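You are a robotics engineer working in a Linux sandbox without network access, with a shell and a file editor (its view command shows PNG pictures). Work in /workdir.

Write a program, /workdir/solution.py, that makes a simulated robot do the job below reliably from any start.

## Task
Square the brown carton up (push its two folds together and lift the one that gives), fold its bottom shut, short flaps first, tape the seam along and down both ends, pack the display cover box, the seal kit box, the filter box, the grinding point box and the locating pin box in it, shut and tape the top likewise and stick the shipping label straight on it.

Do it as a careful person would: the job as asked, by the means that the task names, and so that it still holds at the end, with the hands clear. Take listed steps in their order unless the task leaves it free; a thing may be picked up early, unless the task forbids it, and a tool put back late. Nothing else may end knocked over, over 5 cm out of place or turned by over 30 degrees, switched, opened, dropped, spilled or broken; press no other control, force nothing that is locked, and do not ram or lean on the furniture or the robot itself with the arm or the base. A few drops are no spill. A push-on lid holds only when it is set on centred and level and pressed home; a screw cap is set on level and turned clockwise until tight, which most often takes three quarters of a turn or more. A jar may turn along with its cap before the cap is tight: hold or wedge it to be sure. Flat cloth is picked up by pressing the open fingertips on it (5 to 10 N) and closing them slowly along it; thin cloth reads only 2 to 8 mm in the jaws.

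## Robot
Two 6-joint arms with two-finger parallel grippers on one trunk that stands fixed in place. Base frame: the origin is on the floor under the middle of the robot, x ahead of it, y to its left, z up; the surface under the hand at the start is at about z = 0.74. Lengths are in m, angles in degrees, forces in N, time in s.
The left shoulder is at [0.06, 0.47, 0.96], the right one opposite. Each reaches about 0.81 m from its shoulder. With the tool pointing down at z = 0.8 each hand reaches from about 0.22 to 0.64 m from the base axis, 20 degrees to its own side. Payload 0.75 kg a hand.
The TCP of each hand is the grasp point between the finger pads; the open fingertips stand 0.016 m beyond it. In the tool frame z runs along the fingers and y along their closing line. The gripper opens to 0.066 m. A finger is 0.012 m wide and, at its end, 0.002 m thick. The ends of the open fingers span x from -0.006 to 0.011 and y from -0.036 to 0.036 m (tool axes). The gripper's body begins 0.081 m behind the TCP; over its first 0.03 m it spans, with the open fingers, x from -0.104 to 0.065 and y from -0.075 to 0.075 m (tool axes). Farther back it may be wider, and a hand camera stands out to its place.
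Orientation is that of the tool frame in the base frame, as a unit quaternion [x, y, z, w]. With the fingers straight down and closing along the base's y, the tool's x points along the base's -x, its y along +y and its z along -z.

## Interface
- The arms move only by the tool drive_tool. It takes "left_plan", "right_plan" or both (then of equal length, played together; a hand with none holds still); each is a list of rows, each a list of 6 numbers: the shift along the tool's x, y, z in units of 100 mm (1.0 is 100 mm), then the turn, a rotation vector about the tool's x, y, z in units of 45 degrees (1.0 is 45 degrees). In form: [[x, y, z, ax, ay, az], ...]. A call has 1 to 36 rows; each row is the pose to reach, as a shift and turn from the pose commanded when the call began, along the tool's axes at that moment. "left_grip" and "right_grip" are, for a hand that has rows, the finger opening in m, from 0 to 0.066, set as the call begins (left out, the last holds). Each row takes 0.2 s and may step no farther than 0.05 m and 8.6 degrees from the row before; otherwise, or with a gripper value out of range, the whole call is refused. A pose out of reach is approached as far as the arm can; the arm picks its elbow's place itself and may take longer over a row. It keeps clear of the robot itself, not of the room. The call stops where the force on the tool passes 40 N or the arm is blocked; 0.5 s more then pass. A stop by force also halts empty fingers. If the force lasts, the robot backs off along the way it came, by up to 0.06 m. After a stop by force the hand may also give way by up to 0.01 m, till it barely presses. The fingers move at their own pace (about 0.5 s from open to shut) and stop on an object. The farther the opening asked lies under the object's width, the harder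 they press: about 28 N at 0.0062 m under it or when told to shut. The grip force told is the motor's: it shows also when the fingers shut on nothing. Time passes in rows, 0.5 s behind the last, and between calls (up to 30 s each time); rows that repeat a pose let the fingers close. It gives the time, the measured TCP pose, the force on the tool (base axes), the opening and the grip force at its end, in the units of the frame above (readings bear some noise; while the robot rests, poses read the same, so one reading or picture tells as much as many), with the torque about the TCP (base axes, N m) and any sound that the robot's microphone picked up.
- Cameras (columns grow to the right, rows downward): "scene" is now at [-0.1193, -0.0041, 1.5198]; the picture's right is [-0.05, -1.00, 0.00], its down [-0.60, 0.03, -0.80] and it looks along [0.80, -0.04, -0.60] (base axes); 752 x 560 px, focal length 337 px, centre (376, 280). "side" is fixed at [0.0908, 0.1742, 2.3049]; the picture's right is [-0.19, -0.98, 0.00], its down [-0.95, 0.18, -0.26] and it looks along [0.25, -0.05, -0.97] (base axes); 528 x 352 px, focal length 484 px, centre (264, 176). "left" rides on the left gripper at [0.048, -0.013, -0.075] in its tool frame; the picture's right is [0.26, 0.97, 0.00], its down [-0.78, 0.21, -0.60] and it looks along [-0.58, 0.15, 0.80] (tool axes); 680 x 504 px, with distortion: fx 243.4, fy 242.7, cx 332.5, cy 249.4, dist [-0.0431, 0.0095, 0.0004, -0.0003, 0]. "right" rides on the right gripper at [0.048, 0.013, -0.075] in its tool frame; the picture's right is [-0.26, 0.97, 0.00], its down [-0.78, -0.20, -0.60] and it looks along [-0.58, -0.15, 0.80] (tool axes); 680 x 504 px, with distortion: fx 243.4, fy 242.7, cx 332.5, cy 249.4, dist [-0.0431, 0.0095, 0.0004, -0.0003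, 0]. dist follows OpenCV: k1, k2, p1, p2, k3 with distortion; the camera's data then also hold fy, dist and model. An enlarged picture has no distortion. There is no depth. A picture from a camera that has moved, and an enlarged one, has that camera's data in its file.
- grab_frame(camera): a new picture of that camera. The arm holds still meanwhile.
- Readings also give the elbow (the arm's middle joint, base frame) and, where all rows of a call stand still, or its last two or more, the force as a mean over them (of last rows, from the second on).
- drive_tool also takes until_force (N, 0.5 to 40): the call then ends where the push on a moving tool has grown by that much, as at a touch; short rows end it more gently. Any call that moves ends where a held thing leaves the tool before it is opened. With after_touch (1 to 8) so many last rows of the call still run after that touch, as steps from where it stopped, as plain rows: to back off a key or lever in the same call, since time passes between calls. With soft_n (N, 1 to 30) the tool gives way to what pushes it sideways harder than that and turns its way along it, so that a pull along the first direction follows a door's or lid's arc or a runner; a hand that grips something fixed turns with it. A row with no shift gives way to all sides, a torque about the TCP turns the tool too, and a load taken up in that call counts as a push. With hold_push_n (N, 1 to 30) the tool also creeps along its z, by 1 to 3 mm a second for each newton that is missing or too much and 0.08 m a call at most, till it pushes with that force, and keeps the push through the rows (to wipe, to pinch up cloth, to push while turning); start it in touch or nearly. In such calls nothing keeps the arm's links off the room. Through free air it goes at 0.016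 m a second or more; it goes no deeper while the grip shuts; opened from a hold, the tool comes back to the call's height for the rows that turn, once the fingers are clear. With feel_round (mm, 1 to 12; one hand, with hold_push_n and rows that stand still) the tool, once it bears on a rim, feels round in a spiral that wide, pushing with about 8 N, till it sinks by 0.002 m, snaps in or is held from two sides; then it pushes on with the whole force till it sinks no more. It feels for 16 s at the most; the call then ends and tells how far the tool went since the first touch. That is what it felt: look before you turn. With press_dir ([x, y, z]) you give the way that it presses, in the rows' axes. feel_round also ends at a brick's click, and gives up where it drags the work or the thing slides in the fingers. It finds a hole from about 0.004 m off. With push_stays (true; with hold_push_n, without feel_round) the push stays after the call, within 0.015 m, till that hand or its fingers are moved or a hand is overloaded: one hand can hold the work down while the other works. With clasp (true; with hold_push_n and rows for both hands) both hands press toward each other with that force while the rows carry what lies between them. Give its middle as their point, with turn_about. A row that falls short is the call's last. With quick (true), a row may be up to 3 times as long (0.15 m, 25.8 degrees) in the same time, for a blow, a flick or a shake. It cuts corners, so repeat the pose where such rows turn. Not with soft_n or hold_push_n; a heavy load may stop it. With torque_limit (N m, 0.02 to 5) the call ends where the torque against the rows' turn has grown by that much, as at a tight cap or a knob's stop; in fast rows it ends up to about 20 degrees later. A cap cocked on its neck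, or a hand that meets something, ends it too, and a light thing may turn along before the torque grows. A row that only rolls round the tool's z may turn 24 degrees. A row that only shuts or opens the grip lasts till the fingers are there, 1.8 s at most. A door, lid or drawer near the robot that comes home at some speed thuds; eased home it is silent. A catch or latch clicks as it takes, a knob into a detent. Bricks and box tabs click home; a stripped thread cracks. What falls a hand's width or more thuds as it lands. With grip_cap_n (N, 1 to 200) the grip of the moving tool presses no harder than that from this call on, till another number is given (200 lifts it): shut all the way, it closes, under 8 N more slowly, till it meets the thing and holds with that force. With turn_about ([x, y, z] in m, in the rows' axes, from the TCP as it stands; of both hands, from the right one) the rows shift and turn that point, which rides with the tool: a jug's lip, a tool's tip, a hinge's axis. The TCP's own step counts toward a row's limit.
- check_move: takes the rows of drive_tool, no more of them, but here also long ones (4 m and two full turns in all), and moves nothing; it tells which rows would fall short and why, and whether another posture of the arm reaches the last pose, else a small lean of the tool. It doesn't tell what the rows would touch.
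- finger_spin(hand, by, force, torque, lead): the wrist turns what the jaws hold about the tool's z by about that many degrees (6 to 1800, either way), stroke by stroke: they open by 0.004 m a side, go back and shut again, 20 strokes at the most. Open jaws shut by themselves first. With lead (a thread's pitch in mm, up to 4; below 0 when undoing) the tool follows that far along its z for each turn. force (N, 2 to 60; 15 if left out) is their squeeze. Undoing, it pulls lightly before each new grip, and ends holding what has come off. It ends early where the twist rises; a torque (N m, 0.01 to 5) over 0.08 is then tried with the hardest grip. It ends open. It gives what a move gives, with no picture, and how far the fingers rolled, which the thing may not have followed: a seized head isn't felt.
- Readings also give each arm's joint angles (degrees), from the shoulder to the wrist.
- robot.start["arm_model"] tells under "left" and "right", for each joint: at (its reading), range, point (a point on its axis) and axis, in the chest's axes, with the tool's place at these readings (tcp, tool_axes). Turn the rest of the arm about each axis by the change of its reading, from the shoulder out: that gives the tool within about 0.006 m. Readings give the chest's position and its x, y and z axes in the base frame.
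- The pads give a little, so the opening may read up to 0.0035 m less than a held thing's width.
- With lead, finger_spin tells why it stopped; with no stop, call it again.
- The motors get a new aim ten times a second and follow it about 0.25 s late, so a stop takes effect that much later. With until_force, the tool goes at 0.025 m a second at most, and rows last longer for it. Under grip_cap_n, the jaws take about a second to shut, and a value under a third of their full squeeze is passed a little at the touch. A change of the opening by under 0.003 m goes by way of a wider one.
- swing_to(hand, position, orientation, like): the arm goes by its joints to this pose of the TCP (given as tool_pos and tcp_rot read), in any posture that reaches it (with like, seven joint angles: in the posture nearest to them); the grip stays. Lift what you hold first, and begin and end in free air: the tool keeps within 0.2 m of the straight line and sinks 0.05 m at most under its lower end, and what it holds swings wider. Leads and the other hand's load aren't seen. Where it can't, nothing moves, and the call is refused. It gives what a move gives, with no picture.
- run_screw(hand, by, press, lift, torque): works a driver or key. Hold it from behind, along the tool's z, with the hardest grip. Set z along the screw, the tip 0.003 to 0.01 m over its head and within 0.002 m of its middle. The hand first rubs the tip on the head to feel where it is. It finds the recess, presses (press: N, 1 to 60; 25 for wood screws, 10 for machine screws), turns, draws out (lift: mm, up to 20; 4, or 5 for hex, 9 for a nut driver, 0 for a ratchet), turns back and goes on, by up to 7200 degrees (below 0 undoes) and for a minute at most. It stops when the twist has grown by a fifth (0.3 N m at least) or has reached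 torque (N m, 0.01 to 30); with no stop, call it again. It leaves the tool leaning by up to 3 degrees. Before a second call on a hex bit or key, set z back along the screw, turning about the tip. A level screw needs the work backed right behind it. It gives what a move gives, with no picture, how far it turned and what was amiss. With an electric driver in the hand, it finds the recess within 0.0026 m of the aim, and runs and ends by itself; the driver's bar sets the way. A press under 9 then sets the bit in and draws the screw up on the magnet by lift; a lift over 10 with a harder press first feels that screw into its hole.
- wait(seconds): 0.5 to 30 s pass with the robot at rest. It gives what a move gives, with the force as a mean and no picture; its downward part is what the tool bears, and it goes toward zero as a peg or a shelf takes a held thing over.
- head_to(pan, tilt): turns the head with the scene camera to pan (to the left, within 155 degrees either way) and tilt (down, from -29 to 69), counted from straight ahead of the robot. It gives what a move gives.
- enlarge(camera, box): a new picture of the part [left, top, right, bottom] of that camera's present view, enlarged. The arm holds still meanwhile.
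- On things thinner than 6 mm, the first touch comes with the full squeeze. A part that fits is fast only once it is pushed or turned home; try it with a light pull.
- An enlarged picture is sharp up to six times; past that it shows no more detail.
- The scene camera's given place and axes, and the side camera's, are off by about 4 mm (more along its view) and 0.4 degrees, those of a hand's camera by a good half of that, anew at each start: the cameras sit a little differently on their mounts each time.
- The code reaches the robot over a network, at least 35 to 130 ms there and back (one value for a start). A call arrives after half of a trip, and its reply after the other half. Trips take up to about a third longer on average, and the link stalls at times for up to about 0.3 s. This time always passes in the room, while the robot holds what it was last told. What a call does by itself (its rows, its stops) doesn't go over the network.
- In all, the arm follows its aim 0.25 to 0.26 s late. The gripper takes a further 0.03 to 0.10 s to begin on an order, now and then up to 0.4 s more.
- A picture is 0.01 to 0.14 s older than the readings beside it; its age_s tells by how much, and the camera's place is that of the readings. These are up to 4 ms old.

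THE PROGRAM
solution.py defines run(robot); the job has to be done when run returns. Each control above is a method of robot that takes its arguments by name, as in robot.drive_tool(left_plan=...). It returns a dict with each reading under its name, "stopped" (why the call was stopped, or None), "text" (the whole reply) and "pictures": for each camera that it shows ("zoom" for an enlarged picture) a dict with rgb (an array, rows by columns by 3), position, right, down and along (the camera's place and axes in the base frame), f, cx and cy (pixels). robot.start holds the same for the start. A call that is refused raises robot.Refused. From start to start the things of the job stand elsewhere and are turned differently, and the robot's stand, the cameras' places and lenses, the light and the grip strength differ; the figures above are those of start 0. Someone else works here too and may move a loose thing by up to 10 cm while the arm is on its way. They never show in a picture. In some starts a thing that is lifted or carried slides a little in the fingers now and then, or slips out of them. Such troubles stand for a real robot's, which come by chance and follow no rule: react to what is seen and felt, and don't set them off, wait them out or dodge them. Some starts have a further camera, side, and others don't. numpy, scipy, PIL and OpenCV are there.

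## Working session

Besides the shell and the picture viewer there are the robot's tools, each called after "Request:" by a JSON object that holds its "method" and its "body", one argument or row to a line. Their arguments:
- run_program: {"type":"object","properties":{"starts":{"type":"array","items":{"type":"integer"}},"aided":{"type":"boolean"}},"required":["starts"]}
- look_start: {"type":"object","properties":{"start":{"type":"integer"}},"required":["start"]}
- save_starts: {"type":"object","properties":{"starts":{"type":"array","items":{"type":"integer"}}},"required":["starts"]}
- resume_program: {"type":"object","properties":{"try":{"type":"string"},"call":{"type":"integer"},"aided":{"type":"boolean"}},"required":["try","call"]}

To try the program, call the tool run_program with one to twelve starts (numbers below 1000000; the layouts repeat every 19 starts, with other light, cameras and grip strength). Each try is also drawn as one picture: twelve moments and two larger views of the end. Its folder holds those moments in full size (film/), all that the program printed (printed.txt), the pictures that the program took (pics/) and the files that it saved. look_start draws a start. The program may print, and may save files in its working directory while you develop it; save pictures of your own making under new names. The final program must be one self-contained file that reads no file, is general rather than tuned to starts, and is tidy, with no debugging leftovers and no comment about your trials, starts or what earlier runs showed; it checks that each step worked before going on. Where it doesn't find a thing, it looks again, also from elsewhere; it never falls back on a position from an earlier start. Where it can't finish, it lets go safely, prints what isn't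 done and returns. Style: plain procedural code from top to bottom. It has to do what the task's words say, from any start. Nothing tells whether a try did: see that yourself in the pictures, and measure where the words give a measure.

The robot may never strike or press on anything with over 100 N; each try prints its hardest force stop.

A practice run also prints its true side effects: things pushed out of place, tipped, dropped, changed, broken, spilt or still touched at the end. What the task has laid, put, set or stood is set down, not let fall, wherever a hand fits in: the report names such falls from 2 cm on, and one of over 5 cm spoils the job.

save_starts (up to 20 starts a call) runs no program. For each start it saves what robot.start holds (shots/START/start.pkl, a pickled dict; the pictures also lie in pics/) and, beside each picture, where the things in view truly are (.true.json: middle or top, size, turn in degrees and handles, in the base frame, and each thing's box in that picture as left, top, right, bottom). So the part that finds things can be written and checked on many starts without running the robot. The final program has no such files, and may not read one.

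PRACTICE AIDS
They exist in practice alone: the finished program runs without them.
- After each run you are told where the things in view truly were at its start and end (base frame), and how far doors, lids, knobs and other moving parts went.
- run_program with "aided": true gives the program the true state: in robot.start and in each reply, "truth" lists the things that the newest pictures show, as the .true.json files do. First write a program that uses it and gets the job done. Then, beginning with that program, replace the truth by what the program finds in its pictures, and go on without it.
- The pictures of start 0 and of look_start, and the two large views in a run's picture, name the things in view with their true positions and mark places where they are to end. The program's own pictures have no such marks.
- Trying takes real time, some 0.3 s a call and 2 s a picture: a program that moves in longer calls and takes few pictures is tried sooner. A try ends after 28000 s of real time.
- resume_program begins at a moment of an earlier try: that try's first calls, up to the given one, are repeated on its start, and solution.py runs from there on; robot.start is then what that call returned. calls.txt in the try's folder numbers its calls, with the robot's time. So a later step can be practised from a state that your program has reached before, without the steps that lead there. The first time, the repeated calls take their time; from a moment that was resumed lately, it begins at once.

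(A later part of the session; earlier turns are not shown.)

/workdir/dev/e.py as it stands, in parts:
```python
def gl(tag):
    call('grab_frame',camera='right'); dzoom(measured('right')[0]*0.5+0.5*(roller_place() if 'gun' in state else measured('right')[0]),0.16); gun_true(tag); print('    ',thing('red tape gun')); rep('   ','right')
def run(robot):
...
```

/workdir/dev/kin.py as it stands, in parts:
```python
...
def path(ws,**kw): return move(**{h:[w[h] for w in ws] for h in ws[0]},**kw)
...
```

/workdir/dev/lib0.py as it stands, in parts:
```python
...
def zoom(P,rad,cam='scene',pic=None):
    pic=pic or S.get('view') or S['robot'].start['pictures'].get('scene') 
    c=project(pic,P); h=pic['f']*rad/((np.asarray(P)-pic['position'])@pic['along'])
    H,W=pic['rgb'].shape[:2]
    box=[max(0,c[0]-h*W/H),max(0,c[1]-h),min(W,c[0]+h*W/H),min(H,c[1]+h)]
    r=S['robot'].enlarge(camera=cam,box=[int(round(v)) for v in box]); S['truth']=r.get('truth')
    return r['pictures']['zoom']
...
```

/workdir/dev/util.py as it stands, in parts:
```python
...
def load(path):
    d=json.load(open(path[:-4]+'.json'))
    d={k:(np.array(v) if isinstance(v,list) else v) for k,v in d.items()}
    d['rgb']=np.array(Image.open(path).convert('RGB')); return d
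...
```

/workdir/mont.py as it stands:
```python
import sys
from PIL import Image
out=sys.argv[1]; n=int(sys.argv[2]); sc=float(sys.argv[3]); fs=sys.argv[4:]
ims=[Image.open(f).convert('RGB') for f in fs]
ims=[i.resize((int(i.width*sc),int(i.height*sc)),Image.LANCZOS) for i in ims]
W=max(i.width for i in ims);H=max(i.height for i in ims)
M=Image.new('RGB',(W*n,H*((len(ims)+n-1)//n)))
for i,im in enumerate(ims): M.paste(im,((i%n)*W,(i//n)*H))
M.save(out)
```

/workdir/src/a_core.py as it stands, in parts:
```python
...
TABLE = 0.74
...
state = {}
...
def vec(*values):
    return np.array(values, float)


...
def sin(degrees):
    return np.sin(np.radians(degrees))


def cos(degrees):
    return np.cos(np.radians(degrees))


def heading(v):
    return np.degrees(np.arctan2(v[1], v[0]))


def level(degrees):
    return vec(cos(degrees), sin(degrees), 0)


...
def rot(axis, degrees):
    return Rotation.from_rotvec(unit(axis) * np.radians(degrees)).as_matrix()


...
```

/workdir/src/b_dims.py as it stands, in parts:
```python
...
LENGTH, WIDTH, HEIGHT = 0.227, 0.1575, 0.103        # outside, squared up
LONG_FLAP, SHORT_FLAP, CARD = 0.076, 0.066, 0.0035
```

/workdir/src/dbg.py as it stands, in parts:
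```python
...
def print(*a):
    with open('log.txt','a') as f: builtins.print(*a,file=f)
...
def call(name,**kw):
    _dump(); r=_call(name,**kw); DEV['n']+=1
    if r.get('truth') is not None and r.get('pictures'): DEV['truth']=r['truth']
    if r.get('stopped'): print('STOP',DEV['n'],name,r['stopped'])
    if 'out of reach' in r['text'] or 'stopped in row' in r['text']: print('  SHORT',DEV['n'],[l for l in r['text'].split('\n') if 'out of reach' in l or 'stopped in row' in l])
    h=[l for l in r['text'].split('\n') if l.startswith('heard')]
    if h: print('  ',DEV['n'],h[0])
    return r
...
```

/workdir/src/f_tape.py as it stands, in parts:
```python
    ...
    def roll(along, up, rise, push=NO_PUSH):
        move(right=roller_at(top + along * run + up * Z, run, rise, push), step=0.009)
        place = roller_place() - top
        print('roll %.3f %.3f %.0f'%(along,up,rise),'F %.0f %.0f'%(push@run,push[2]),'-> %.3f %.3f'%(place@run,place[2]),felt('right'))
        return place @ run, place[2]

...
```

View /tmp/a.png

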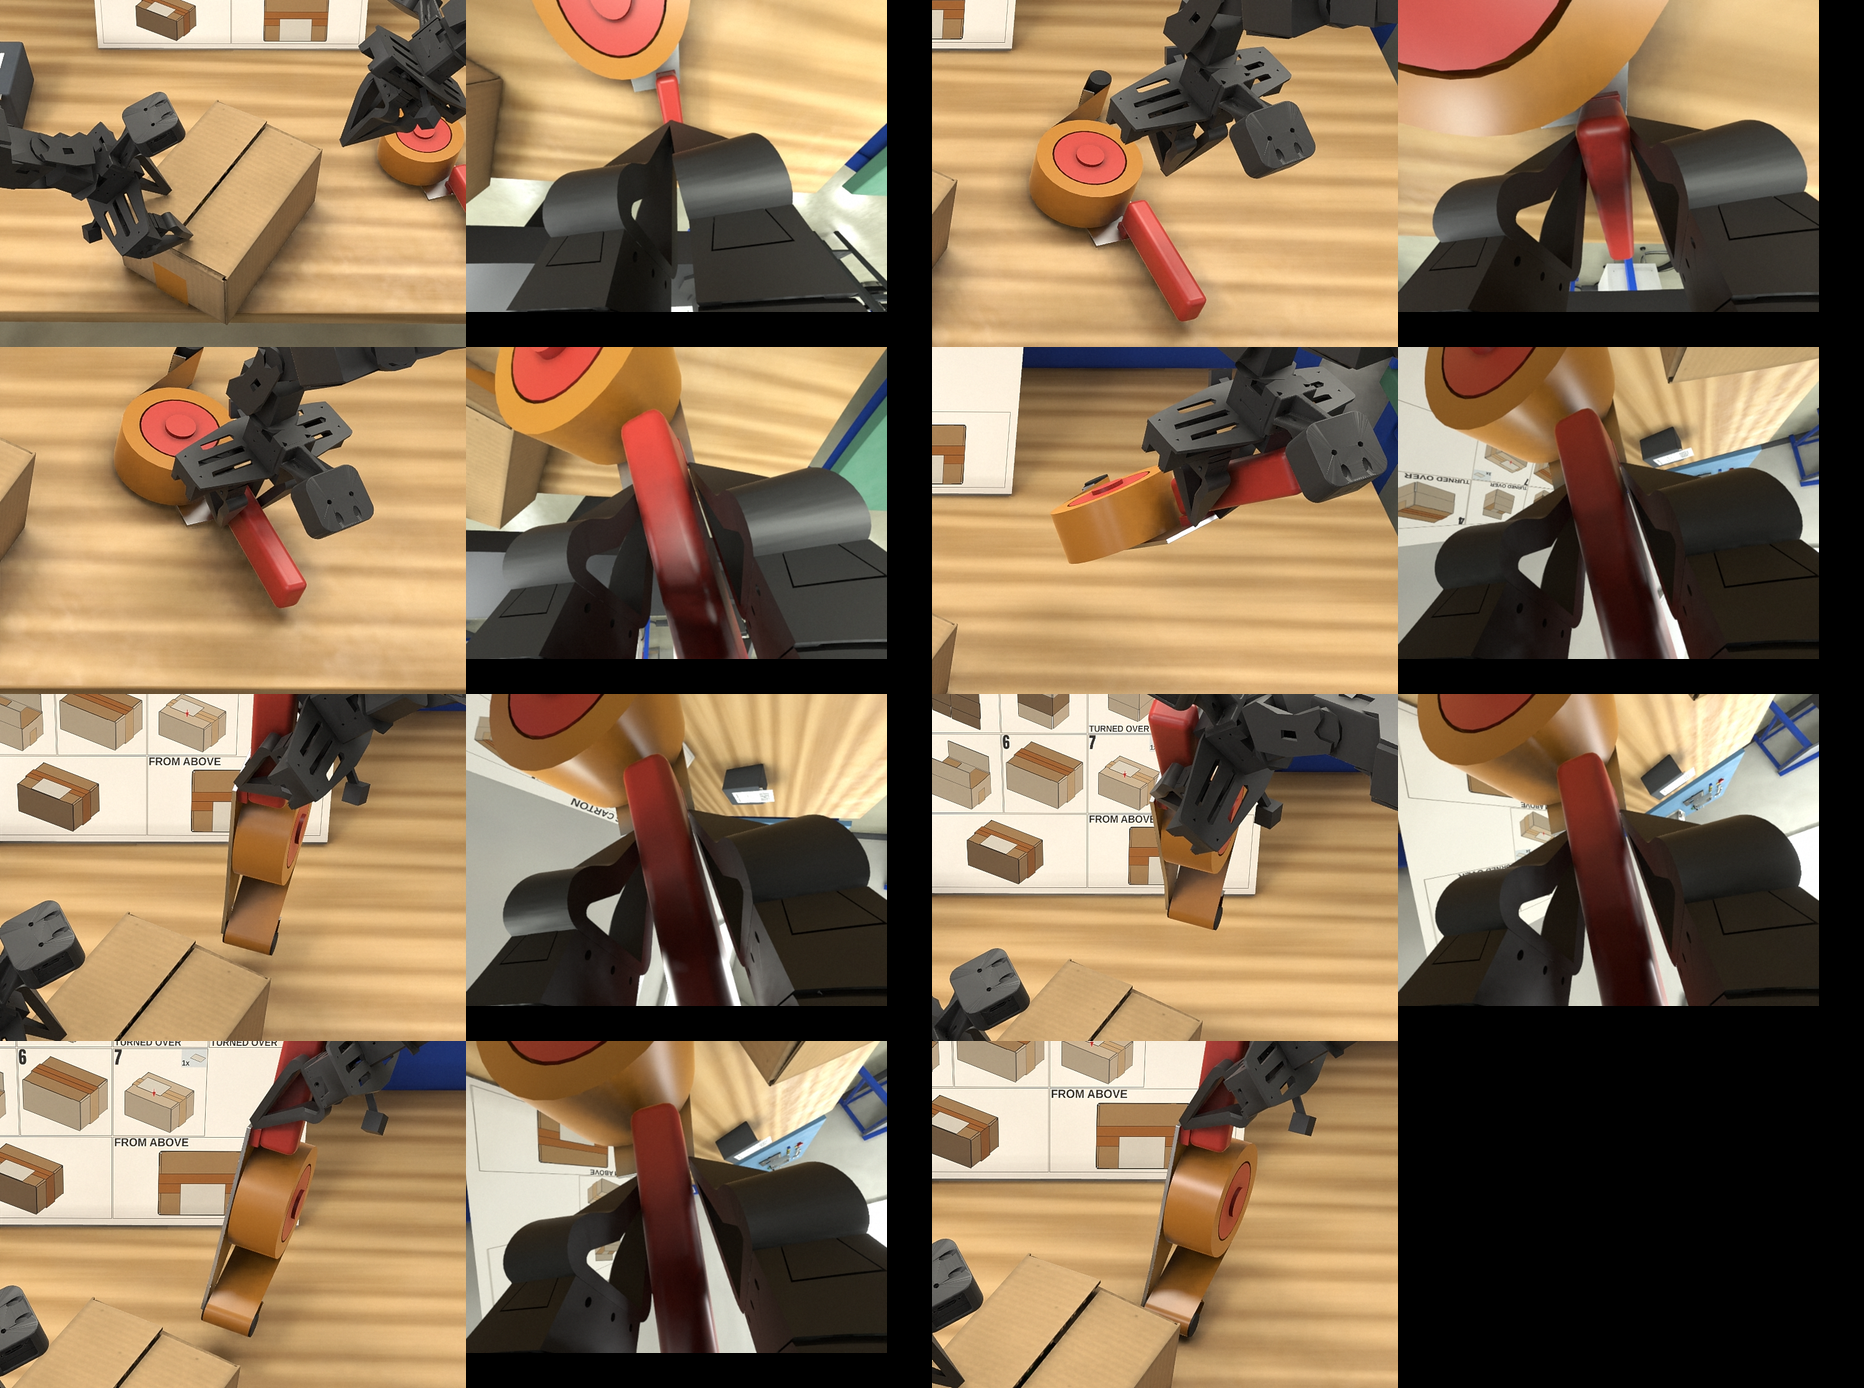

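```bash
cd /workdir; python3 - <<'E'
import json,glob,pickle,numpy as np
for i in range(19):
    s=pickle.load(open(f'shots/{i}/start.pkl','rb')); p=s['pictures']['scene']; r=s['pictures']['right']
    t={x['name']:x for x in json.load(open(f'shots/{i}/pics/000_scene.true.json')).get('things',[])} if 0 else json.load(open(f'shots/{i}/pics/000_scene.true.json'))
    t={x['name']:x for x in (t if isinstance(t,list) else list(t.values())[0])}
    g=t.get('red tape gun',{}); l=t.get('leaflet',{})
    print(i,p['rgb'].shape[:2],'f %.0f'%p['f'],p.get('model'),np.round(p['position'],2),s.get('head pan, tilt'),'| r',r['rgb'].shape[:2],'%.0f'%r['f'],r.get('model'),'| gun',g.get('handles'),g.get('yaw'),'leaf',l.get('centre'),l.get('size'))
E
ls runs/0{18,21,24,25,28,30,45}_start2/pics | grep -v json | tr '\n' ' '; ls runs | tr '\n' ' '
```

```text
runs/018_start2/pics: 000_left.png 000_right.png 000_scene.png 000_side.png 004_scene.png 019_zoom.png 021_zoom.png 023_zoom.png 027_zoom.png 029_zoom.png 031_zoom.png 033_zoom.png 036_zoom.png 041_zoom.png 043_zoom.png 045_zoom.png 047_zoom.png 050_zoom.png 056_zoom.png 058_zoom.png 060_zoom.png 062_zoom.png 065_zoom.png  runs/021_start2/pics: 000_left.png 000_right.png 000_scene.png 000_side.png 004_scene.png 014_zoom.png 019_zoom.png 021_zoom.png 023_zoom.png 026_zoom.png 031_zoom.png 036_zoom.png 043_zoom.png 048_zoom.png 051_zoom.png 054_zoom.png  runs/024_start2/pics: 045_zoom.png 047_zoom.png 049_zoom.png 051_zoom.png 054_zoom.png 056_zoom.png 058_zoom.png 060_zoom.png 062_zoom.png  runs/025_start2/pics: 052_zoom.png 057_zoom.png 059_zoom.png 065_zoom.png 068_zoom.png 070_zoom.png 073_zoom.png 075_zoom.png 078_zoom.png  runs/028_start2/pics: 081_zoom.png 086_zoom.png 090_zoom.png 098_zoom.png 101_zoom.png 104_zoom.png 106_zoom.png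 109_zoom.png 111_zoom.png 115_zoom.png  runs/030_start2/pics: 091_zoom.png 102_zoom.png 106_zoom.png 112_zoom.png 123_zoom.png 129_zoom.png  runs/045_start2/pics: 205_zoom.png 216_zoom.png 225_zoom.png 227_scene.png 238_zoom.png 241_scene.png 253_zoom.png 256_scene.png 266_zoom.png 270_scene.png 281_zoom.png 285_scene.png 295_zoom.png 300_zoom.png 306_zoom.png 310_zoom.png 315_zoom.png 317_zoom.png 321_zoom.png 002_start0 003_start0 004_start0 005_start2 006_start2 007_start2 008_start2 009_start2 010_start2 011_start2 012_start2 013_start9 014_start9 015_start9 016_start2 017_start2 018_start2 019_start2 020_start2 021_start2 022_start2 023_start2 024_start2 025_start2 026_start2 027_start2 028_start2 029_start2 030_start2 031_start2 032_start2 033_start2 033_start9 034_start13 035_start2 036_start2 037_start2 038_start2 039_start2 040_start2 041_start2 042_start2 043_start2 044_start2 045_start2 046_start2 047_start2 048_start2 049_start2 050_start2 Traceback (most recent call last):
  File "<stdin>", line 5, in <module>
TypeError: 'float' object is not iterable
```

```bash
cd /workdir; head -c 600 shots/0/pics/000_scene.true.json; echo; python3 - <<'E'
import json,glob,pickle,numpy as np
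for i in range(19):
    s=pickle.load(open(f'shots/{i}/start.pkl','rb')); p=s['pictures']['scene']; r=s['pictures']['right']
    t=json.load(open(f'shots/{i}/pics/000_scene.true.json'))
    t={x['name']:x for x in [v for v in t.values() if isinstance(v,list) and v and isinstance(v[0],dict)][0]}
    g=t.get('red tape gun',{}); l=t.get('leaflet',{})
    print(i,p['rgb'].shape[:2],'f %.0f'%p['f'],p.get('model'),np.round(p['position'],2),s.get('head pan, tilt'),'| r',r['rgb'].shape[:2],'%.0f'%r['f'],r.get('model'),'| gun',g.get('handles'),g.get('yaw'),'leaf',l.get('centre'))
E
python3 mont.py /tmp/a.png 3 0.8 runs/018_start2/pics/019_zoom.png runs/025_start2/pics/0{52,59,65,78}_zoom.png runs/028_start2/pics/086_zoom.png runs/030_start2/pics/{091,106}_zoom.png runs/045_start2/pics/216_zoom.png
```

```text
{"time_s": 0.0, "things": [{"name": "brown carton", "centre": [0.477, 0.098, 0.742], "size": [0.22, 0.101, 0.004], "yaw": -82.0, "tilt": 0, "foot_top_z": [0.74, 0.743]}, {"name": "display cover box", "centre": [0.477, 0.328, 0.752], "size": [0.11, 0.058, 0.024], "yaw": 59.0, "tilt": 0, "foot_top_z": [0.74, 0.764], "box": [221, 356, 268, 393]}, {"name": "brown carton inside", "top": [0.433, 0.092, 0.818], "size": [0.208, 0.138], "yaw": -82.0}, {"name": "seal kit box", "centre": [0.451, 0.477, 0.752], "size": [0.05, 0.05, 0.025], "yaw": -38.0, "tilt": 0, "foot_top_z": [0.74, 0.765], "box": [170,
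0 (560, 752) f 337 None [-0.12 -0.    1.52] [-2.7, 37.2] | r (504, 680) 243 radial | gun [[0.501, -0.332, 0.769]] 3.0 leaf None
1 (560, 752) f 329 None [-0.12  0.    1.51] [1.0, 40.9] | r (504, 680) 243 radial | gun None None leaf None
2 (560, 752) f 374 None [-0.13  0.01  1.49] [5.9, 55.2] | r (504, 680) 243 radial | gun None None leaf None
3 (560, 752) f 285 None [-0.13 -0.01  1.5 ] [-7.6, 53.6] | r (504, 680) 243 radial | gun None None leaf None
4 (560, 752) f 383 None [-0.12  0.    1.51] [3.1, 43.2] | r (504, 680) 243 radial | gun [[0.479, -0.279, 0.769]] 4.0 leaf None
5 (560, 752) f 354 None [-0.13  0.    1.5 ] [1.4, 50.2] | r (504, 680) 243 radial | gun None None leaf None
6 (560, 752) f 336 None [-0.14  0.01  1.49] [4.8, 55.7] | r (504, 680) 243 radial | gun None None leaf None
7 (560, 752) f 336 None [-0.14  0.01  1.49] [10.5, 55.6] | r (504, 680) 243 radial | gun None None leaf None
8 (560, 752) f 364 None [-0.13  0.    1.5 ] [0.2, 49.6] | r (504, 680) 243 radial | gun None None leaf None
9 (560, 752) f 354 None [-0.13  0.01  1.5 ] [6.2, 47.7] | r (504, 680) 243 radial | gun None None leaf None
10 (560, 752) f 308 None [-0.14 -0.01  1.49] [-6.4, 57.6] | r (504, 680) 243 radial | gun None None leaf None
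11 (560, 752) f 344 None [-0.13  0.01  1.5 ] [8.2, 48.9] | r (504, 680) 243 radial | gun None None leaf None
12 (560, 752) f 379 None [-0.13  0.    1.5 ] [3.8, 53.3] | r (504, 680) 243 radial | gun None None leaf None
13 (560, 752) f 382 None [-0.14  0.    1.49] [2.7, 58.9] | r (504, 680) 243 radial | gun None None leaf None
14 (560, 752) f 331 None [-0.13  0.01  1.51] [6.5, 46.6] | r (504, 680) 243 radial | gun None None leaf None
15 (560, 752) f 319 None [-0.14 -0.    1.49] [-1.4, 61.1] | r (504, 680) 243 radial | gun None None leaf None
16 (560, 752) f 331 None [-0.13 -0.    1.5 ] [-3.5, 52.9] | r (504, 680) 243 radial | gun None None leaf None
17 (560, 752) f 363 None [-0.13  0.    1.5 ] [3.4, 50.1] | r (504, 680) 243 radial | gun None None leaf None
18 (560, 752) f 342 None [-0.13  0.    1.5 ] [0.9, 53.8] | r (504, 680) 243 radial | gun None None leaf None
```

View /tmp/a.png

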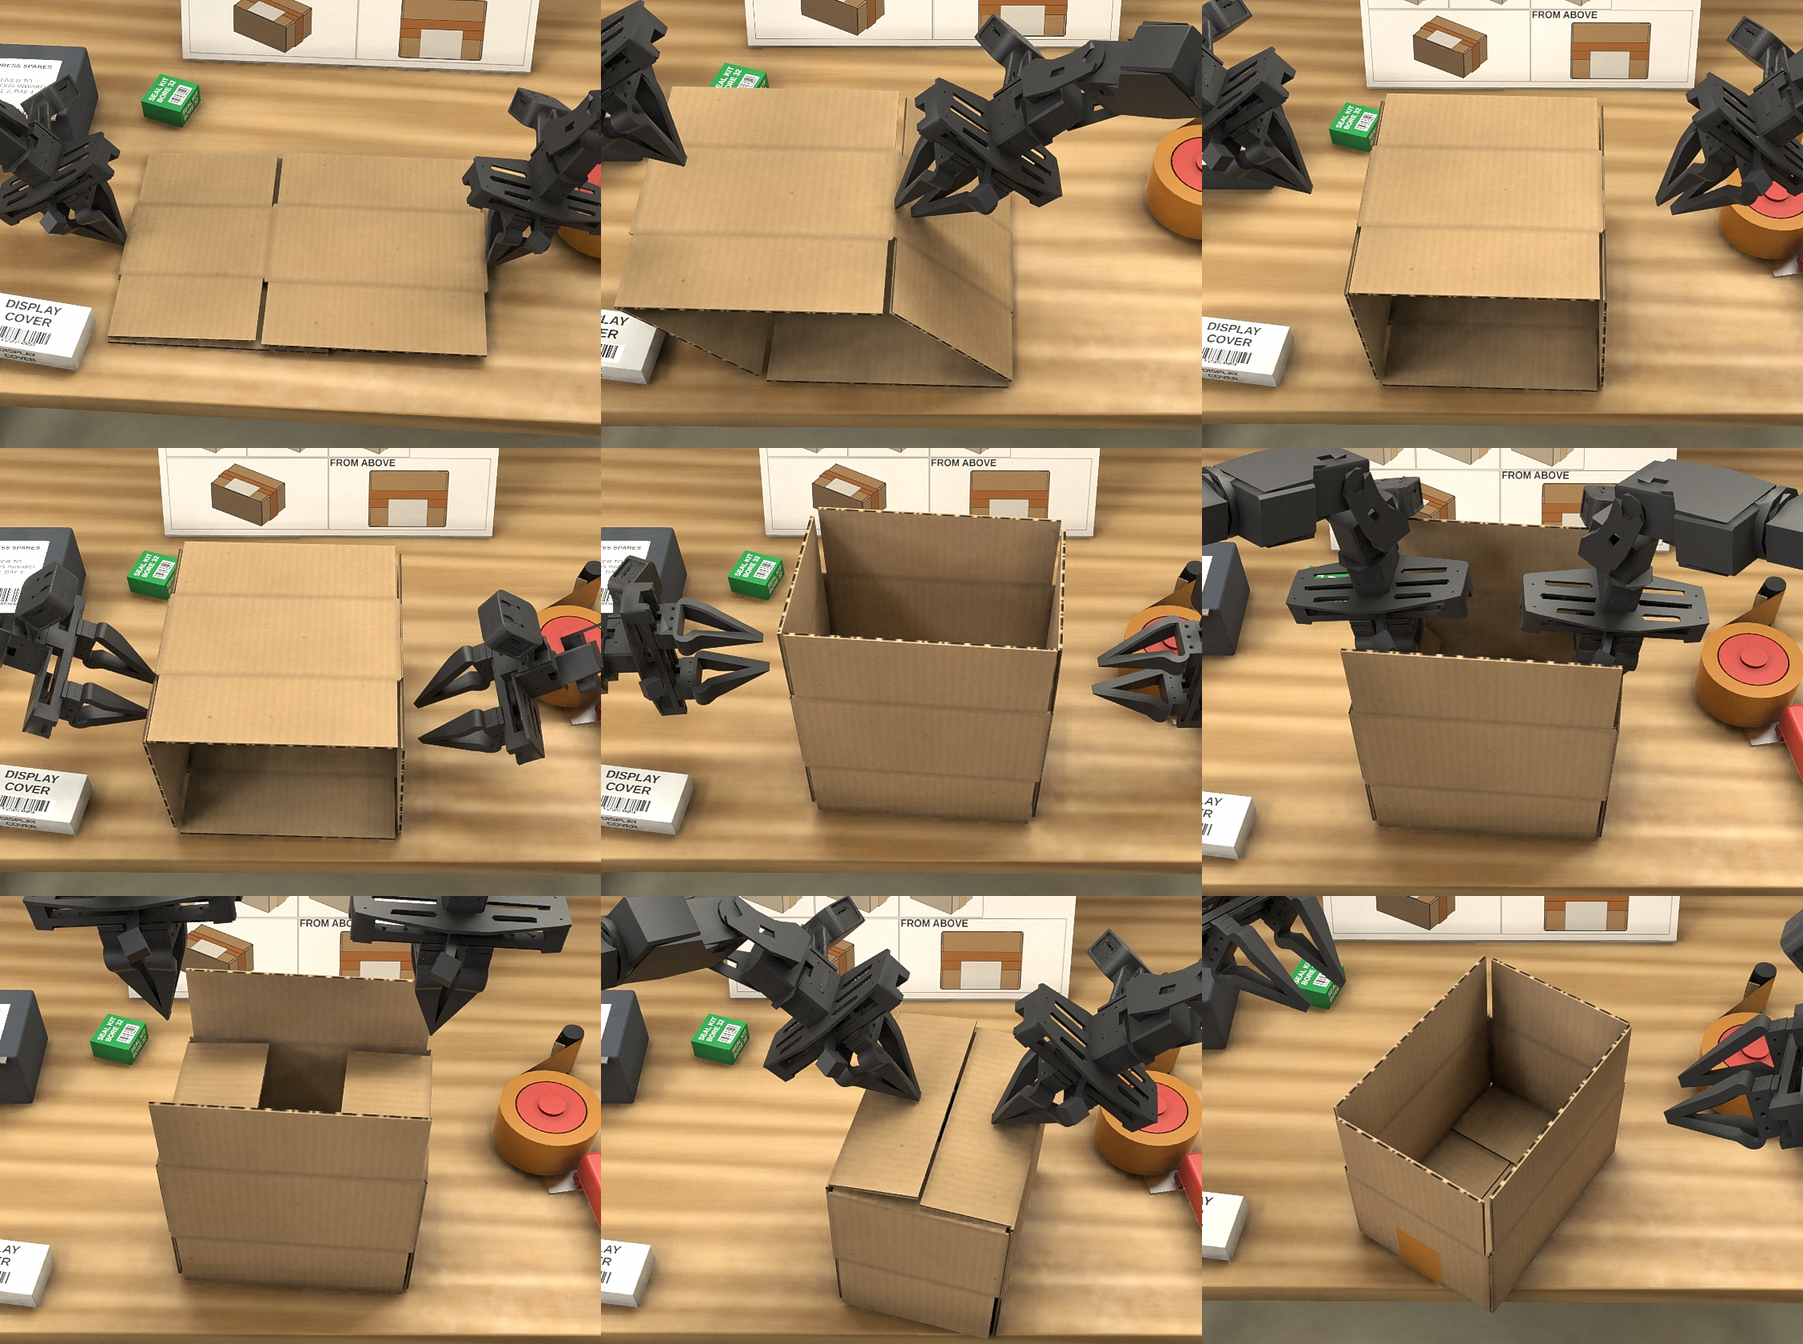

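```bash
cd /workdir; cat > src/c_see.py <<'E'


# ---------------------------------------------------------------- seeing
# A shape is a function from rows of parameters to edges (row, edge, end, xyz) and panels (row, panel, corner, xyz).

def project(picture, points):
    rays = np.asarray(points) - picture["position"]
    sideways = np.stack([rays @ picture["right"], rays @ picture["down"]], axis=-1)
    return vec(picture["cx"], picture["cy"]) + picture["f"] * sideways / np.maximum(rays @ picture["along"], 0.01)[..., None]


def on_plane(picture, pixels, height):
    """The points at that height which the pixels show."""
    sideways = (np.asarray(pixels, float) + 0.5 - vec(picture["cx"], picture["cy"])) / picture["f"]
    rays = picture["along"] + sideways @ np.array([picture["right"], picture["down"]])
    return picture["position"] + rays * ((height - picture["position"][2]) / rays[..., 2:])


def as_arrays(picture):
    return {key: np.array(value) if isinstance(value, (list, tuple)) else value for key, value in picture.items()}


def overview():
    state["view"] = as_arrays(call("grab_frame", camera="scene")["pictures"]["scene"])
    return state["view"]


def look_at(point, radius):
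    """An enlarged scene picture of that much room round a point."""
    view = state["view"]
    size = vec(*view["rgb"].shape[1::-1])
    half = min(view["f"] * radius / ((point - view["position"]) @ view["along"]), size[1] / 2) * size / size[1]
    middle = np.clip(project(view, point), half, size - half)
    box = np.round(np.r_[middle - half, middle + half]).astype(int).tolist()
    return as_arrays(call("enlarge", camera="scene", box=box)["pictures"]["zoom"])


def colours(picture):
    """Hue in degrees from -60 to 300, saturation and brightness."""
    hue, saturation, value = cv2.split(cv2.cvtColor(cv2.GaussianBlur(np.float32(picture["rgb"] / 255), (0, 0), 1), cv2.COLOR_RGB2HSV))
    return (hue + 60) % 360 - 60, saturation, value


def arm_pixels(picture):
    _, saturation, value = colours(picture)
    grey = (saturation * value < 0.07) & (value < 0.6)
    return ndimage.binary_dilation(ndimage.binary_opening(grey, iterations=4), iterations=6)


def edge_field(picture, ignore=None, faint=0.05):
    """Per pixel, a complex number: how clear an edge is, at twice the angle of its normal."""
    light = cv2.GaussianBlur(np.log(np.float32(picture["rgb"]) + 20), (0, 0), 1.3)
    light = light + 1.5 * (light - light.mean(axis=2, keepdims=True))
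    slope = cv2.Sobel(light, -1, 1, 0, scale=1 / 8) + 1j * cv2.Sobel(light, -1, 0, 1, scale=1 / 8)
    field = (slope ** 2).mean(axis=2)
    strength = np.sqrt(abs(field)) + 1e-6
    field = field / (strength * (strength + faint))
    return field if ignore is None else field * ~ignore


def spread_along(ends, count=10):
    share = ((np.arange(count) + 0.5) / count)[:, None]
    return ends[..., :1, :] * (1 - share) + ends[..., 1:, :] * share


def in_sight(eye, points, panels):
    """Which points no panel hides; the panels are parallelograms."""
    corner, u, v = panels[:, 0], panels[:, 1] - panels[:, 0], panels[:, 3] - panels[:, 0]
    to_panel = np.linalg.inv(np.stack([u, v, np.cross(u, v)], axis=-1))
    start = np.einsum("pij,pj->pi", to_panel, eye - corner)
    way = np.einsum("pij,...j->...pi", to_panel, points - eye)
    share = -start[:, 2] / (way[..., 2] + 1e-12)
    hit = start[:, :2] + share[..., None] * way[..., :2]
    return ~((share > 0) & (share < 0.993) & (abs(hit - 0.5) < 0.499).all(axis=-1)).any(axis=-1)


def edge_support(picture, field, edges):
    """How well the picture shows each piece of each edge, and the pieces' lengths in pixels."""
    ends = project(picture, edges)
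    way = (ends[..., 1, :] - ends[..., 0, :]) @ np.array([1, 1j])
    pixels = np.float32(spread_along(ends) - 0.5)
    found = cv2.remap(field, pixels.reshape(len(ends), -1, 2), None, cv2.INTER_LINEAR).reshape(pixels.shape)
    twice = -(way / (abs(way) + 1e-9)) ** 2
    return found[..., 0] * twice.real[..., None] + found[..., 1] * twice.imag[..., None], abs(way)[..., None]


def fit(picture, field, shape, guess, spread, blurs=(7, 3.5, 1.8), rows=240, rounds=22):
    """The parameters, within spread of the guess, at which a shape's edges match the picture; and how well."""
    guess, spread, random = np.asarray(guess, float), np.asarray(spread, float), np.random.default_rng(0)
    crowd, best = random.uniform(-1, 1, (rows, len(guess))), np.zeros(len(guess))
    for blur in blurs:
        blurred = cv2.GaussianBlur(np.float32(np.dstack([field.real, field.imag])), (0, 0), blur)
        edges, panels = shape((guess + best * spread)[None])
        weights = edge_support(picture, blurred, edges)[1] * in_sight(picture["position"], spread_along(edges[0]), panels[0])

        def merit(rows):
            support = edge_support(picture, blurred, shape(guess + rows * spread)[0])[0]
            return (support * weights).sum(axis=(1, 2)) / weights.sum() - 0.004 * (rows ** 2).sum(axis=1)

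        crowd = np.clip(crowd + random.normal(0, 0.01 * blur, crowd.shape), -1, 1)
        merits = merit(crowd)
        for _ in range(rounds):
            leader = crowd[random.choice(np.argsort(-merits)[:rows // 8], rows)]
            pull, mix = random.uniform(0.3, 1, (2, rows, 1))
            trial = crowd + pull * (leader - crowd) + 0.6 * mix * (random.permutation(crowd) - random.permutation(crowd))
            trial = np.clip(np.where(random.random(crowd.shape) < 0.85, trial, crowd), -1, 1)
            tried = merit(trial)
            crowd[tried > merits], merits = trial[tried > merits], np.maximum(tried, merits)
        best = crowd[merits.argmax()].copy()
    return guess + best * spread, merits.max()


def panel(middle, u, v):
    return np.stack([middle - u - v, middle + u - v, middle + u + v, middle - u + v], axis=-2)


def outlined(panels):
    panels = np.stack(panels, axis=1)
    return np.stack([panels, np.roll(panels, 1, axis=2)], axis=3).reshape(len(panels), -1, 2, 3), panels


def levels(degrees):
    return cos(degrees) * X + sin(degrees) * Y


# ---------------------------------------------------------------- finding the carton

def carton_panels(middle, along, across, up, upper_flaps, lower_flaps=True):
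    """Walls and flaps; upper_flaps holds the angles of the far, near, left and right one."""
    long, short, panels = (LENGTH - CARD) / 2, (WIDTH - CARD) / 2, []
    sides = ((along, long, across, short, SHORT_FLAP), (-along, long, across, short, SHORT_FLAP),
             (across, short, along, long, LONG_FLAP), (-across, short, along, long, LONG_FLAP))
    for (out, away, side, half, flap), angle in zip(sides, upper_flaps):
        wall, way = middle + away * out, cos(angle) * up - sin(angle) * out
        panels += [panel(wall, half * side, HEIGHT / 2 * up),
                   panel(wall + (HEIGHT / 2 + flap - LONG_FLAP) * up + LONG_FLAP / 2 * way, (half - 0.002) * side, LONG_FLAP / 2 * way)]
        if lower_flaps:
            panels.append(panel(wall - (HEIGHT + flap) / 2 * up, (half - 0.002) * side, flap / 2 * up))
    return panels


def lying_carton(rows):
    """Parameters: the middle of the wall that it lies on, that wall's heading, and how far it is erected."""
    x, y, yaw, erected = rows.T[..., None]
    along = levels(yaw)
    across = cos(erected) * along + sin(erected) * Z
    middle = x * X + y * Y + (TABLE + CARD / 2) * Z + (WIDTH - CARD) / 2 * across
    return outlined(carton_panels(middle, along, across, np.cross(along, Z), (0, 0, 0, 0)))


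def standing_carton(on_flaps):
    """Parameters: the middle, the heading, how far it is out of square, and the upper flaps' angles."""
    def shape(rows):
        x, y, yaw, skew, *flaps = rows.T[..., None]
        middle = x * X + y * Y + (TABLE + HEIGHT / 2 + on_flaps * LONG_FLAP) * Z
        return outlined(carton_panels(middle, levels(yaw), levels(yaw + 90 + skew), Z + 0 * x, flaps, on_flaps))
    return shape
E
cat > dev/t1.py <<'E'
import sys,time,glob; sys.path.insert(0,'/workdir/dev')
from util import load
exec(''.join(open(f).read() for f in sorted(glob.glob('/workdir/src/[a-z]_*.py'))))
np.set_printoptions(precision=4,suppress=True,linewidth=200)
from PIL import Image
def draw(pic,shape,p,col=(0,255,255),im=None):
    im=pic['rgb'].copy() if im is None else im
    e,q=shape(np.array([p],float)); P=spread_along(e[0],20); v=in_sight(pic['position'],P,q[0])
    for u in project(pic,P[v]): cv2.circle(im,(int(u[0]-0.5),int(u[1]-0.5)),0,col,-1)
    return im
def mont(ims,cols=3,s=0.8,out='/tmp/a.png'):
    ims=[cv2.resize(i,None,fx=s,fy=s,interpolation=cv2.INTER_AREA) for i in ims]; h=max(i.shape[0] for i in ims); w=max(i.shape[1] for i in ims)
    M=np.zeros((h*(-(-len(ims)//cols)),w*cols,3),np.uint8)
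    for k,i in enumerate(ims): M[k//cols*h:k//cols*h+i.shape[0],k%cols*w:k%cols*w+i.shape[1]]=i
    Image.fromarray(M).save(out)
def L(run,n): return load(glob.glob('/workdir/runs/%03d_*/pics/%03d_*.png'%(run,n))[0])
E
cat > /tmp/t.py <<'E'
exec(open('/workdir/dev/t1.py').read())
ims=[]
up=standing_carton(True); dn=standing_carton(False)
for run,n,sh,g,sp in [(25,52,lying_carton,(0.45,0.1,-85,120),(.04,.04,10,30)),(25,59,lying_carton,(0.45,0.1,-85,95),(.04,.04,10,30)),
   (25,78,up,(0.42,0.02,-85,0,0,0,0,0),(.05,.05,15,8,8,8,8,8)),(30,91,up,(0.42,0.02,-85,0,85,85,0,0),(.05,.05,15,8,20,20,8,8)),
   (45,216,dn,(0.42,0.02,-25,0,0,0,0,0),(.05,.05,15,1,8,8,8,8)),(49,332,dn,(0.42,0.02,-25,0,90,90,88,88),(.04,.04,15,1,0,0,5,5)),
   (49,343,dn,(0.42,0.02,-25,0,90,90,88,88),(.04,.04,15,1,0,0,5,5)),(49,353,dn,(0.42,0.02,-25,0,90,90,88,88),(.04,.04,15,1,0,0,5,5)),(47,322,dn,(0.42,0.02,-25,0,0,0,-60,-60),(.04,.04,15,1,10,10,15,15))]:
    try: pic=L(run,n)
    except Exception: print(glob.glob('/workdir/runs/%03d_*/pics/*.png'%run)[:3]); continue
    t=time.time(); p,m=fit(pic,edge_field(pic,arm_pixels(pic)),sh,g,sp); print(run,n,p,'%.3f'%m,'%.1fs'%(time.time()-t)); ims.append(draw(pic,sh,p))
mont(ims,3,0.8)
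E
python3 /tmp/t.py; grep "C=" runs/025_start2/log.txt runs/030_start2/log.txt | cut -c1-200
```

```text
25 52 [  0.4364   0.06   -90.807  124.6271] 0.118 0.5s
25 59 [  0.4458   0.06   -92.248   85.0377] 0.249 0.5s
25 78 [  0.4204   0.0021 -94.701   -1.6669   1.9711   0.0485  -0.3716  -1.5382] 0.338 0.5s
30 91 [  0.4203  -0.0003 -94.7051  -2.5274  85.0901  82.0598  -1.4648  -2.0631] 0.283 0.5s
45 216 [  0.4017   0.0127 -33.8101  -0.592   -3.6166   3.1718  -0.9615  -1.1496] 0.280 0.3s
49 332 [  0.4107   0.0126 -31.8258  -0.3624  90.      90.      86.553   87.2807] 0.319 0.3s
49 343 [  0.4094   0.013  -31.8408  -0.2264  90.      90.      88.7701  87.9003] 0.298 0.3s
49 353 [  0.4098   0.0128 -31.7897  -0.2676  90.      90.      90.242   87.2134] 0.249 0.3s
['/workdir/runs/047_start2/pics/326_zoom.png', '/workdir/runs/047_start2/pics/303_zoom.png', '/workdir/runs/047_start2/pics/313_zoom.png']
runs/025_start2/log.txt: C=([0.433, 0.044, 0.742], -92.0, 0) bbf=0.0 btf=0.0 bw=86.7 lbf=-0.0 ltf=-0.0 lw=93.3 rbf=-0.0 rtf=-0.0 rw=93.3
runs/025_start2/log.txt: C=([0.433, 0.044, 0.742], -92.0, 0) bbf=0.0 btf=0.0 bw=87.5 lbf=-0.0 ltf=-0.0 lw=92.5 rbf=-0.0 rtf=-0.0 rw=92.5
runs/025_start2/log.txt: C=([0.433, 0.044, 0.742], -92.0, 0) Fbf=0.9 bbf=0.0 bw=87.5 lbf=-0.0 ltf=-0.0 lw=92.5 rbf=-0.0 rtf=-0.0 rw=92.5
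runs/025_start2/log.txt: C=([0.434, 0.046, 0.742], -92.0, 0) Fbf=0.9 bbf=0.0 bw=87.7 lbf=-0.0 ltf=-0.0 lw=92.3 rbf=-0.0 rtf=-0.0 rw=92.3
runs/025_start2/log.txt: C=([0.432, 0.015, 0.852], -90.0, 1) bbf=0.0 bw=96.0 lbf=-0.0 ltf=-0.0 lw=84.1 rbf=-0.0 rtf=-0.0 rw=84.0
runs/025_start2/log.txt: C=([0.335, 0.022, 0.897], -95.0, 90) bbf=0.0 bw=95.2 lbf=-0.0 ltf=-0.0 lw=84.8 rbf=5.2 rtf=-0.0 rw=84.8
runs/025_start2/log.txt: C=([0.332, 0.014, 0.866], -94.0, 90) Fbf=0.9 bw=91.6 lbf=-0.0 ltf=-0.0 lw=88.4 rbf=1.5 rtf=-0.0 rw=88.4
runs/025_start2/log.txt: C=([0.333, 0.014, 0.866], -94.0, 90) bw=91.5 lbf=-0.0 ltf=-0.0 lw=88.5 rbf=1.5 rtf=-0.0 rw=88.5
runs/030_start2/log.txt: C=([0.373, -0.121, 0.866], -11.0, 90) Fbf=-0.2 Ftf=-0.1 bbf=-0.9 bw=92.5 lbf=84.7 lw=87.5 rbf=90.5 rw=87.5
runs/030_start2/log.txt: C=([0.382, -0.112, 0.866], -15.0, 90) Fbf=89.1 Ftf=0.2 bbf=83.9 bw=90.8 lbf=89.7 lw=89.2 rbf=90.4 rw=89.2
runs/030_start2/log.txt: C=([0.381, -0.11, 0.866], -15.0, 90) Fbf=90.3 Ftf=-0.4 bbf=87.7 bw=88.6 lbf=90.1 lw=91.4 rbf=90.4 rw=91.4
runs/030_start2/log.txt: C=([0.38, -0.113, 0.866], -15.0, 90) Fbf=90.3 bbf=88.4 bw=88.6 lbf=90.1 ltf=-0.0 lw=91.4 rbf=90.4
```

View /tmp/a.png

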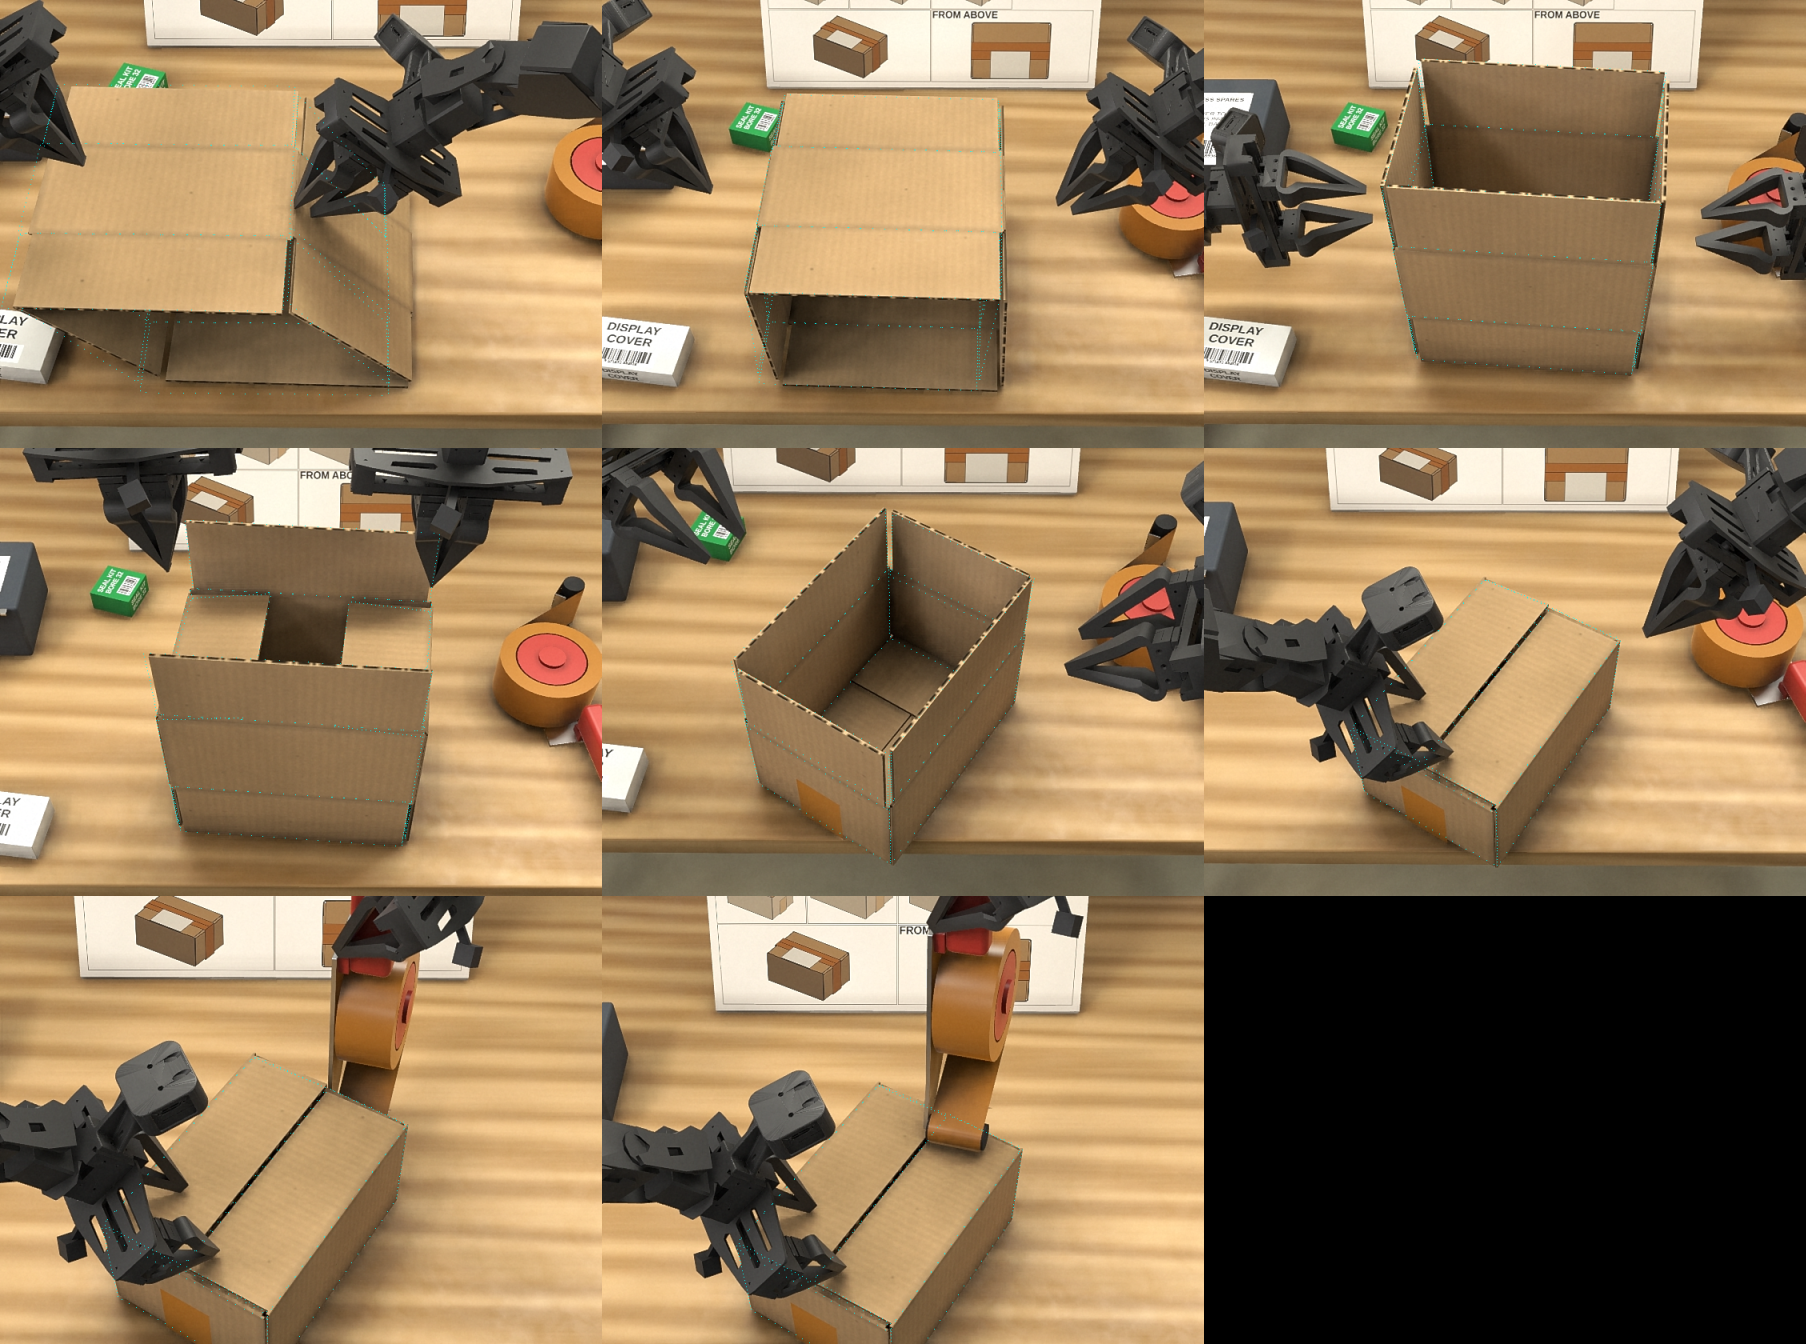

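```bash
cd /workdir; cat >> src/c_see.py <<'E'


# ---------------------------------------------------------------- finding the tape gun
# Gun axes: u from the handle to the roller, v toward the roll's side, w along the roller.

ROLL, ROLL_RADIUS, CORE_RADIUS, TAPE_WIDTH = vec(0.127, 0.022, 0), 0.054, 0.0365, 0.048
ROLLER, ROLLER_RADIUS = vec(0.232, -0.037, 0), 0.012
HANDLE = vec(0.065, 0.012, 0.0175)      # half sizes


def gun_outline(eye):
    """Edges and hiding panels of the gun in its own frame, as seen from eye."""
    edges, panels = [], []

    def ring(centre, radius, count):
        points = centre + radius * levels(np.linspace(0, 360, count + 1)[:, None])
        edges.extend(zip(points[:-1], points[1:]))
        return points

    face = TAPE_WIDTH / 2 * Z
    for centre, radius, count in ((ROLL, ROLL_RADIUS, 24), (ROLLER, ROLLER_RADIUS, 8)):
        ring(centre + face, radius, count)
        ring(centre - face, radius, count)
        for side in (-1, 1):
            rim = centre + radius * level(heading(eye - centre) + side * 88)
            edges.append((rim - face, rim + face))
        for turn in range(0, 180, 20):
            panels += [panel(centre, 0.9 * radius * level(turn), face),
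                       panel(centre + face, 0.95 * radius * level(turn), 0.2 * radius * level(turn + 90))]
    ring(ROLL + face, CORE_RADIUS, 24)
    leaves, meets = ROLL + ROLL_RADIUS * level(TAPE_ANGLE), ROLLER + ROLLER_RADIUS * level(TAPE_ANGLE)
    edges += [(leaves + side * face, meets + side * face) for side in (-1, 1)]
    panels.append(panel((leaves + meets) / 2, (meets - leaves) / 2, 0.95 * face))
    return np.array(edges), np.array(panels)


TAPE_ANGLE = 40


def gun_at(picture, origin, axes, pivot):
    """Parameters: a shift, and a turn about pivot (a point of the gun) in degrees."""
    edges, panels = gun_outline(axes.T @ (picture["position"] - origin))

    def shape(rows):
        turns = Rotation.from_rotvec(rows[:, 3:], degrees=True).as_matrix() @ axes
        places = (origin + axes @ pivot + rows[:, :3])[:, None, None]
        return [places + (points - pivot) @ turns.transpose(0, 2, 1)[:, None] for points in (edges, panels)]
    return shape
E
ls runs/050_start2/pics | grep png | tr '\n' ' '
cat > /tmp/t.py <<'E'
exec(open('/workdir/dev/t1.py').read())
ims=[]
def crop(im,c,r=130,s=3):
    x,y=int(np.clip(c[0],r,752-r)),int(np.clip(c[1],r,560-r)); return cv2.resize(im[y-r:y+r,x-r:x+r],None,fx=s,fy=s,interpolation=cv2.INTER_CUBIC)
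for run,n in [(50,int(f[-12:-9])) for f in sorted(glob.glob('/workdir/runs/050_start2/pics/*zoom.png'))[1:2]]+[(30,91),(49,388)]:
    pic=L(run,n); o,yaw={50:((0.41,-0.312,0.769),16),30:((0.4,-0.309,0.769),10),49:((0.42,-0.317,0.769),22)}[run]
    o=vec(*o)+vec(.011,-.006,0); G=rot(Z,yaw); sh=gun_at(pic,o,G,ROLL)
    p,m=fit(pic,edge_field(pic,arm_pixels(pic)),sh,np.zeros(6),(.015,.015,0,0,0,6)); print(p,m)
    c=project(pic,o+G@vec(.15,0,0)); ims+= [crop(pic['rgb'],c),crop(draw(pic,sh,p),c)]
mont(ims,3,0.8)
E
python3 /tmp/t.py
```

```text
332_zoom.png 334_right.png 335_zoom.png 338_right.png 339_zoom.png 342_right.png 343_zoom.png 345_right.png 346_zoom.png 348_right.png 349_zoom.png 352_right.png 353_zoom.png 355_right.png 356_zoom.png [ 0.0031  0.0033  0.      0.      0.     -0.8489] 0.4368734975343165
[ 0.0041  0.0039  0.      0.      0.     -1.7589] 0.43378101893940346
[ 0.0039  0.0026  0.      0.      0.     -0.9071] 0.4752281742330963
```

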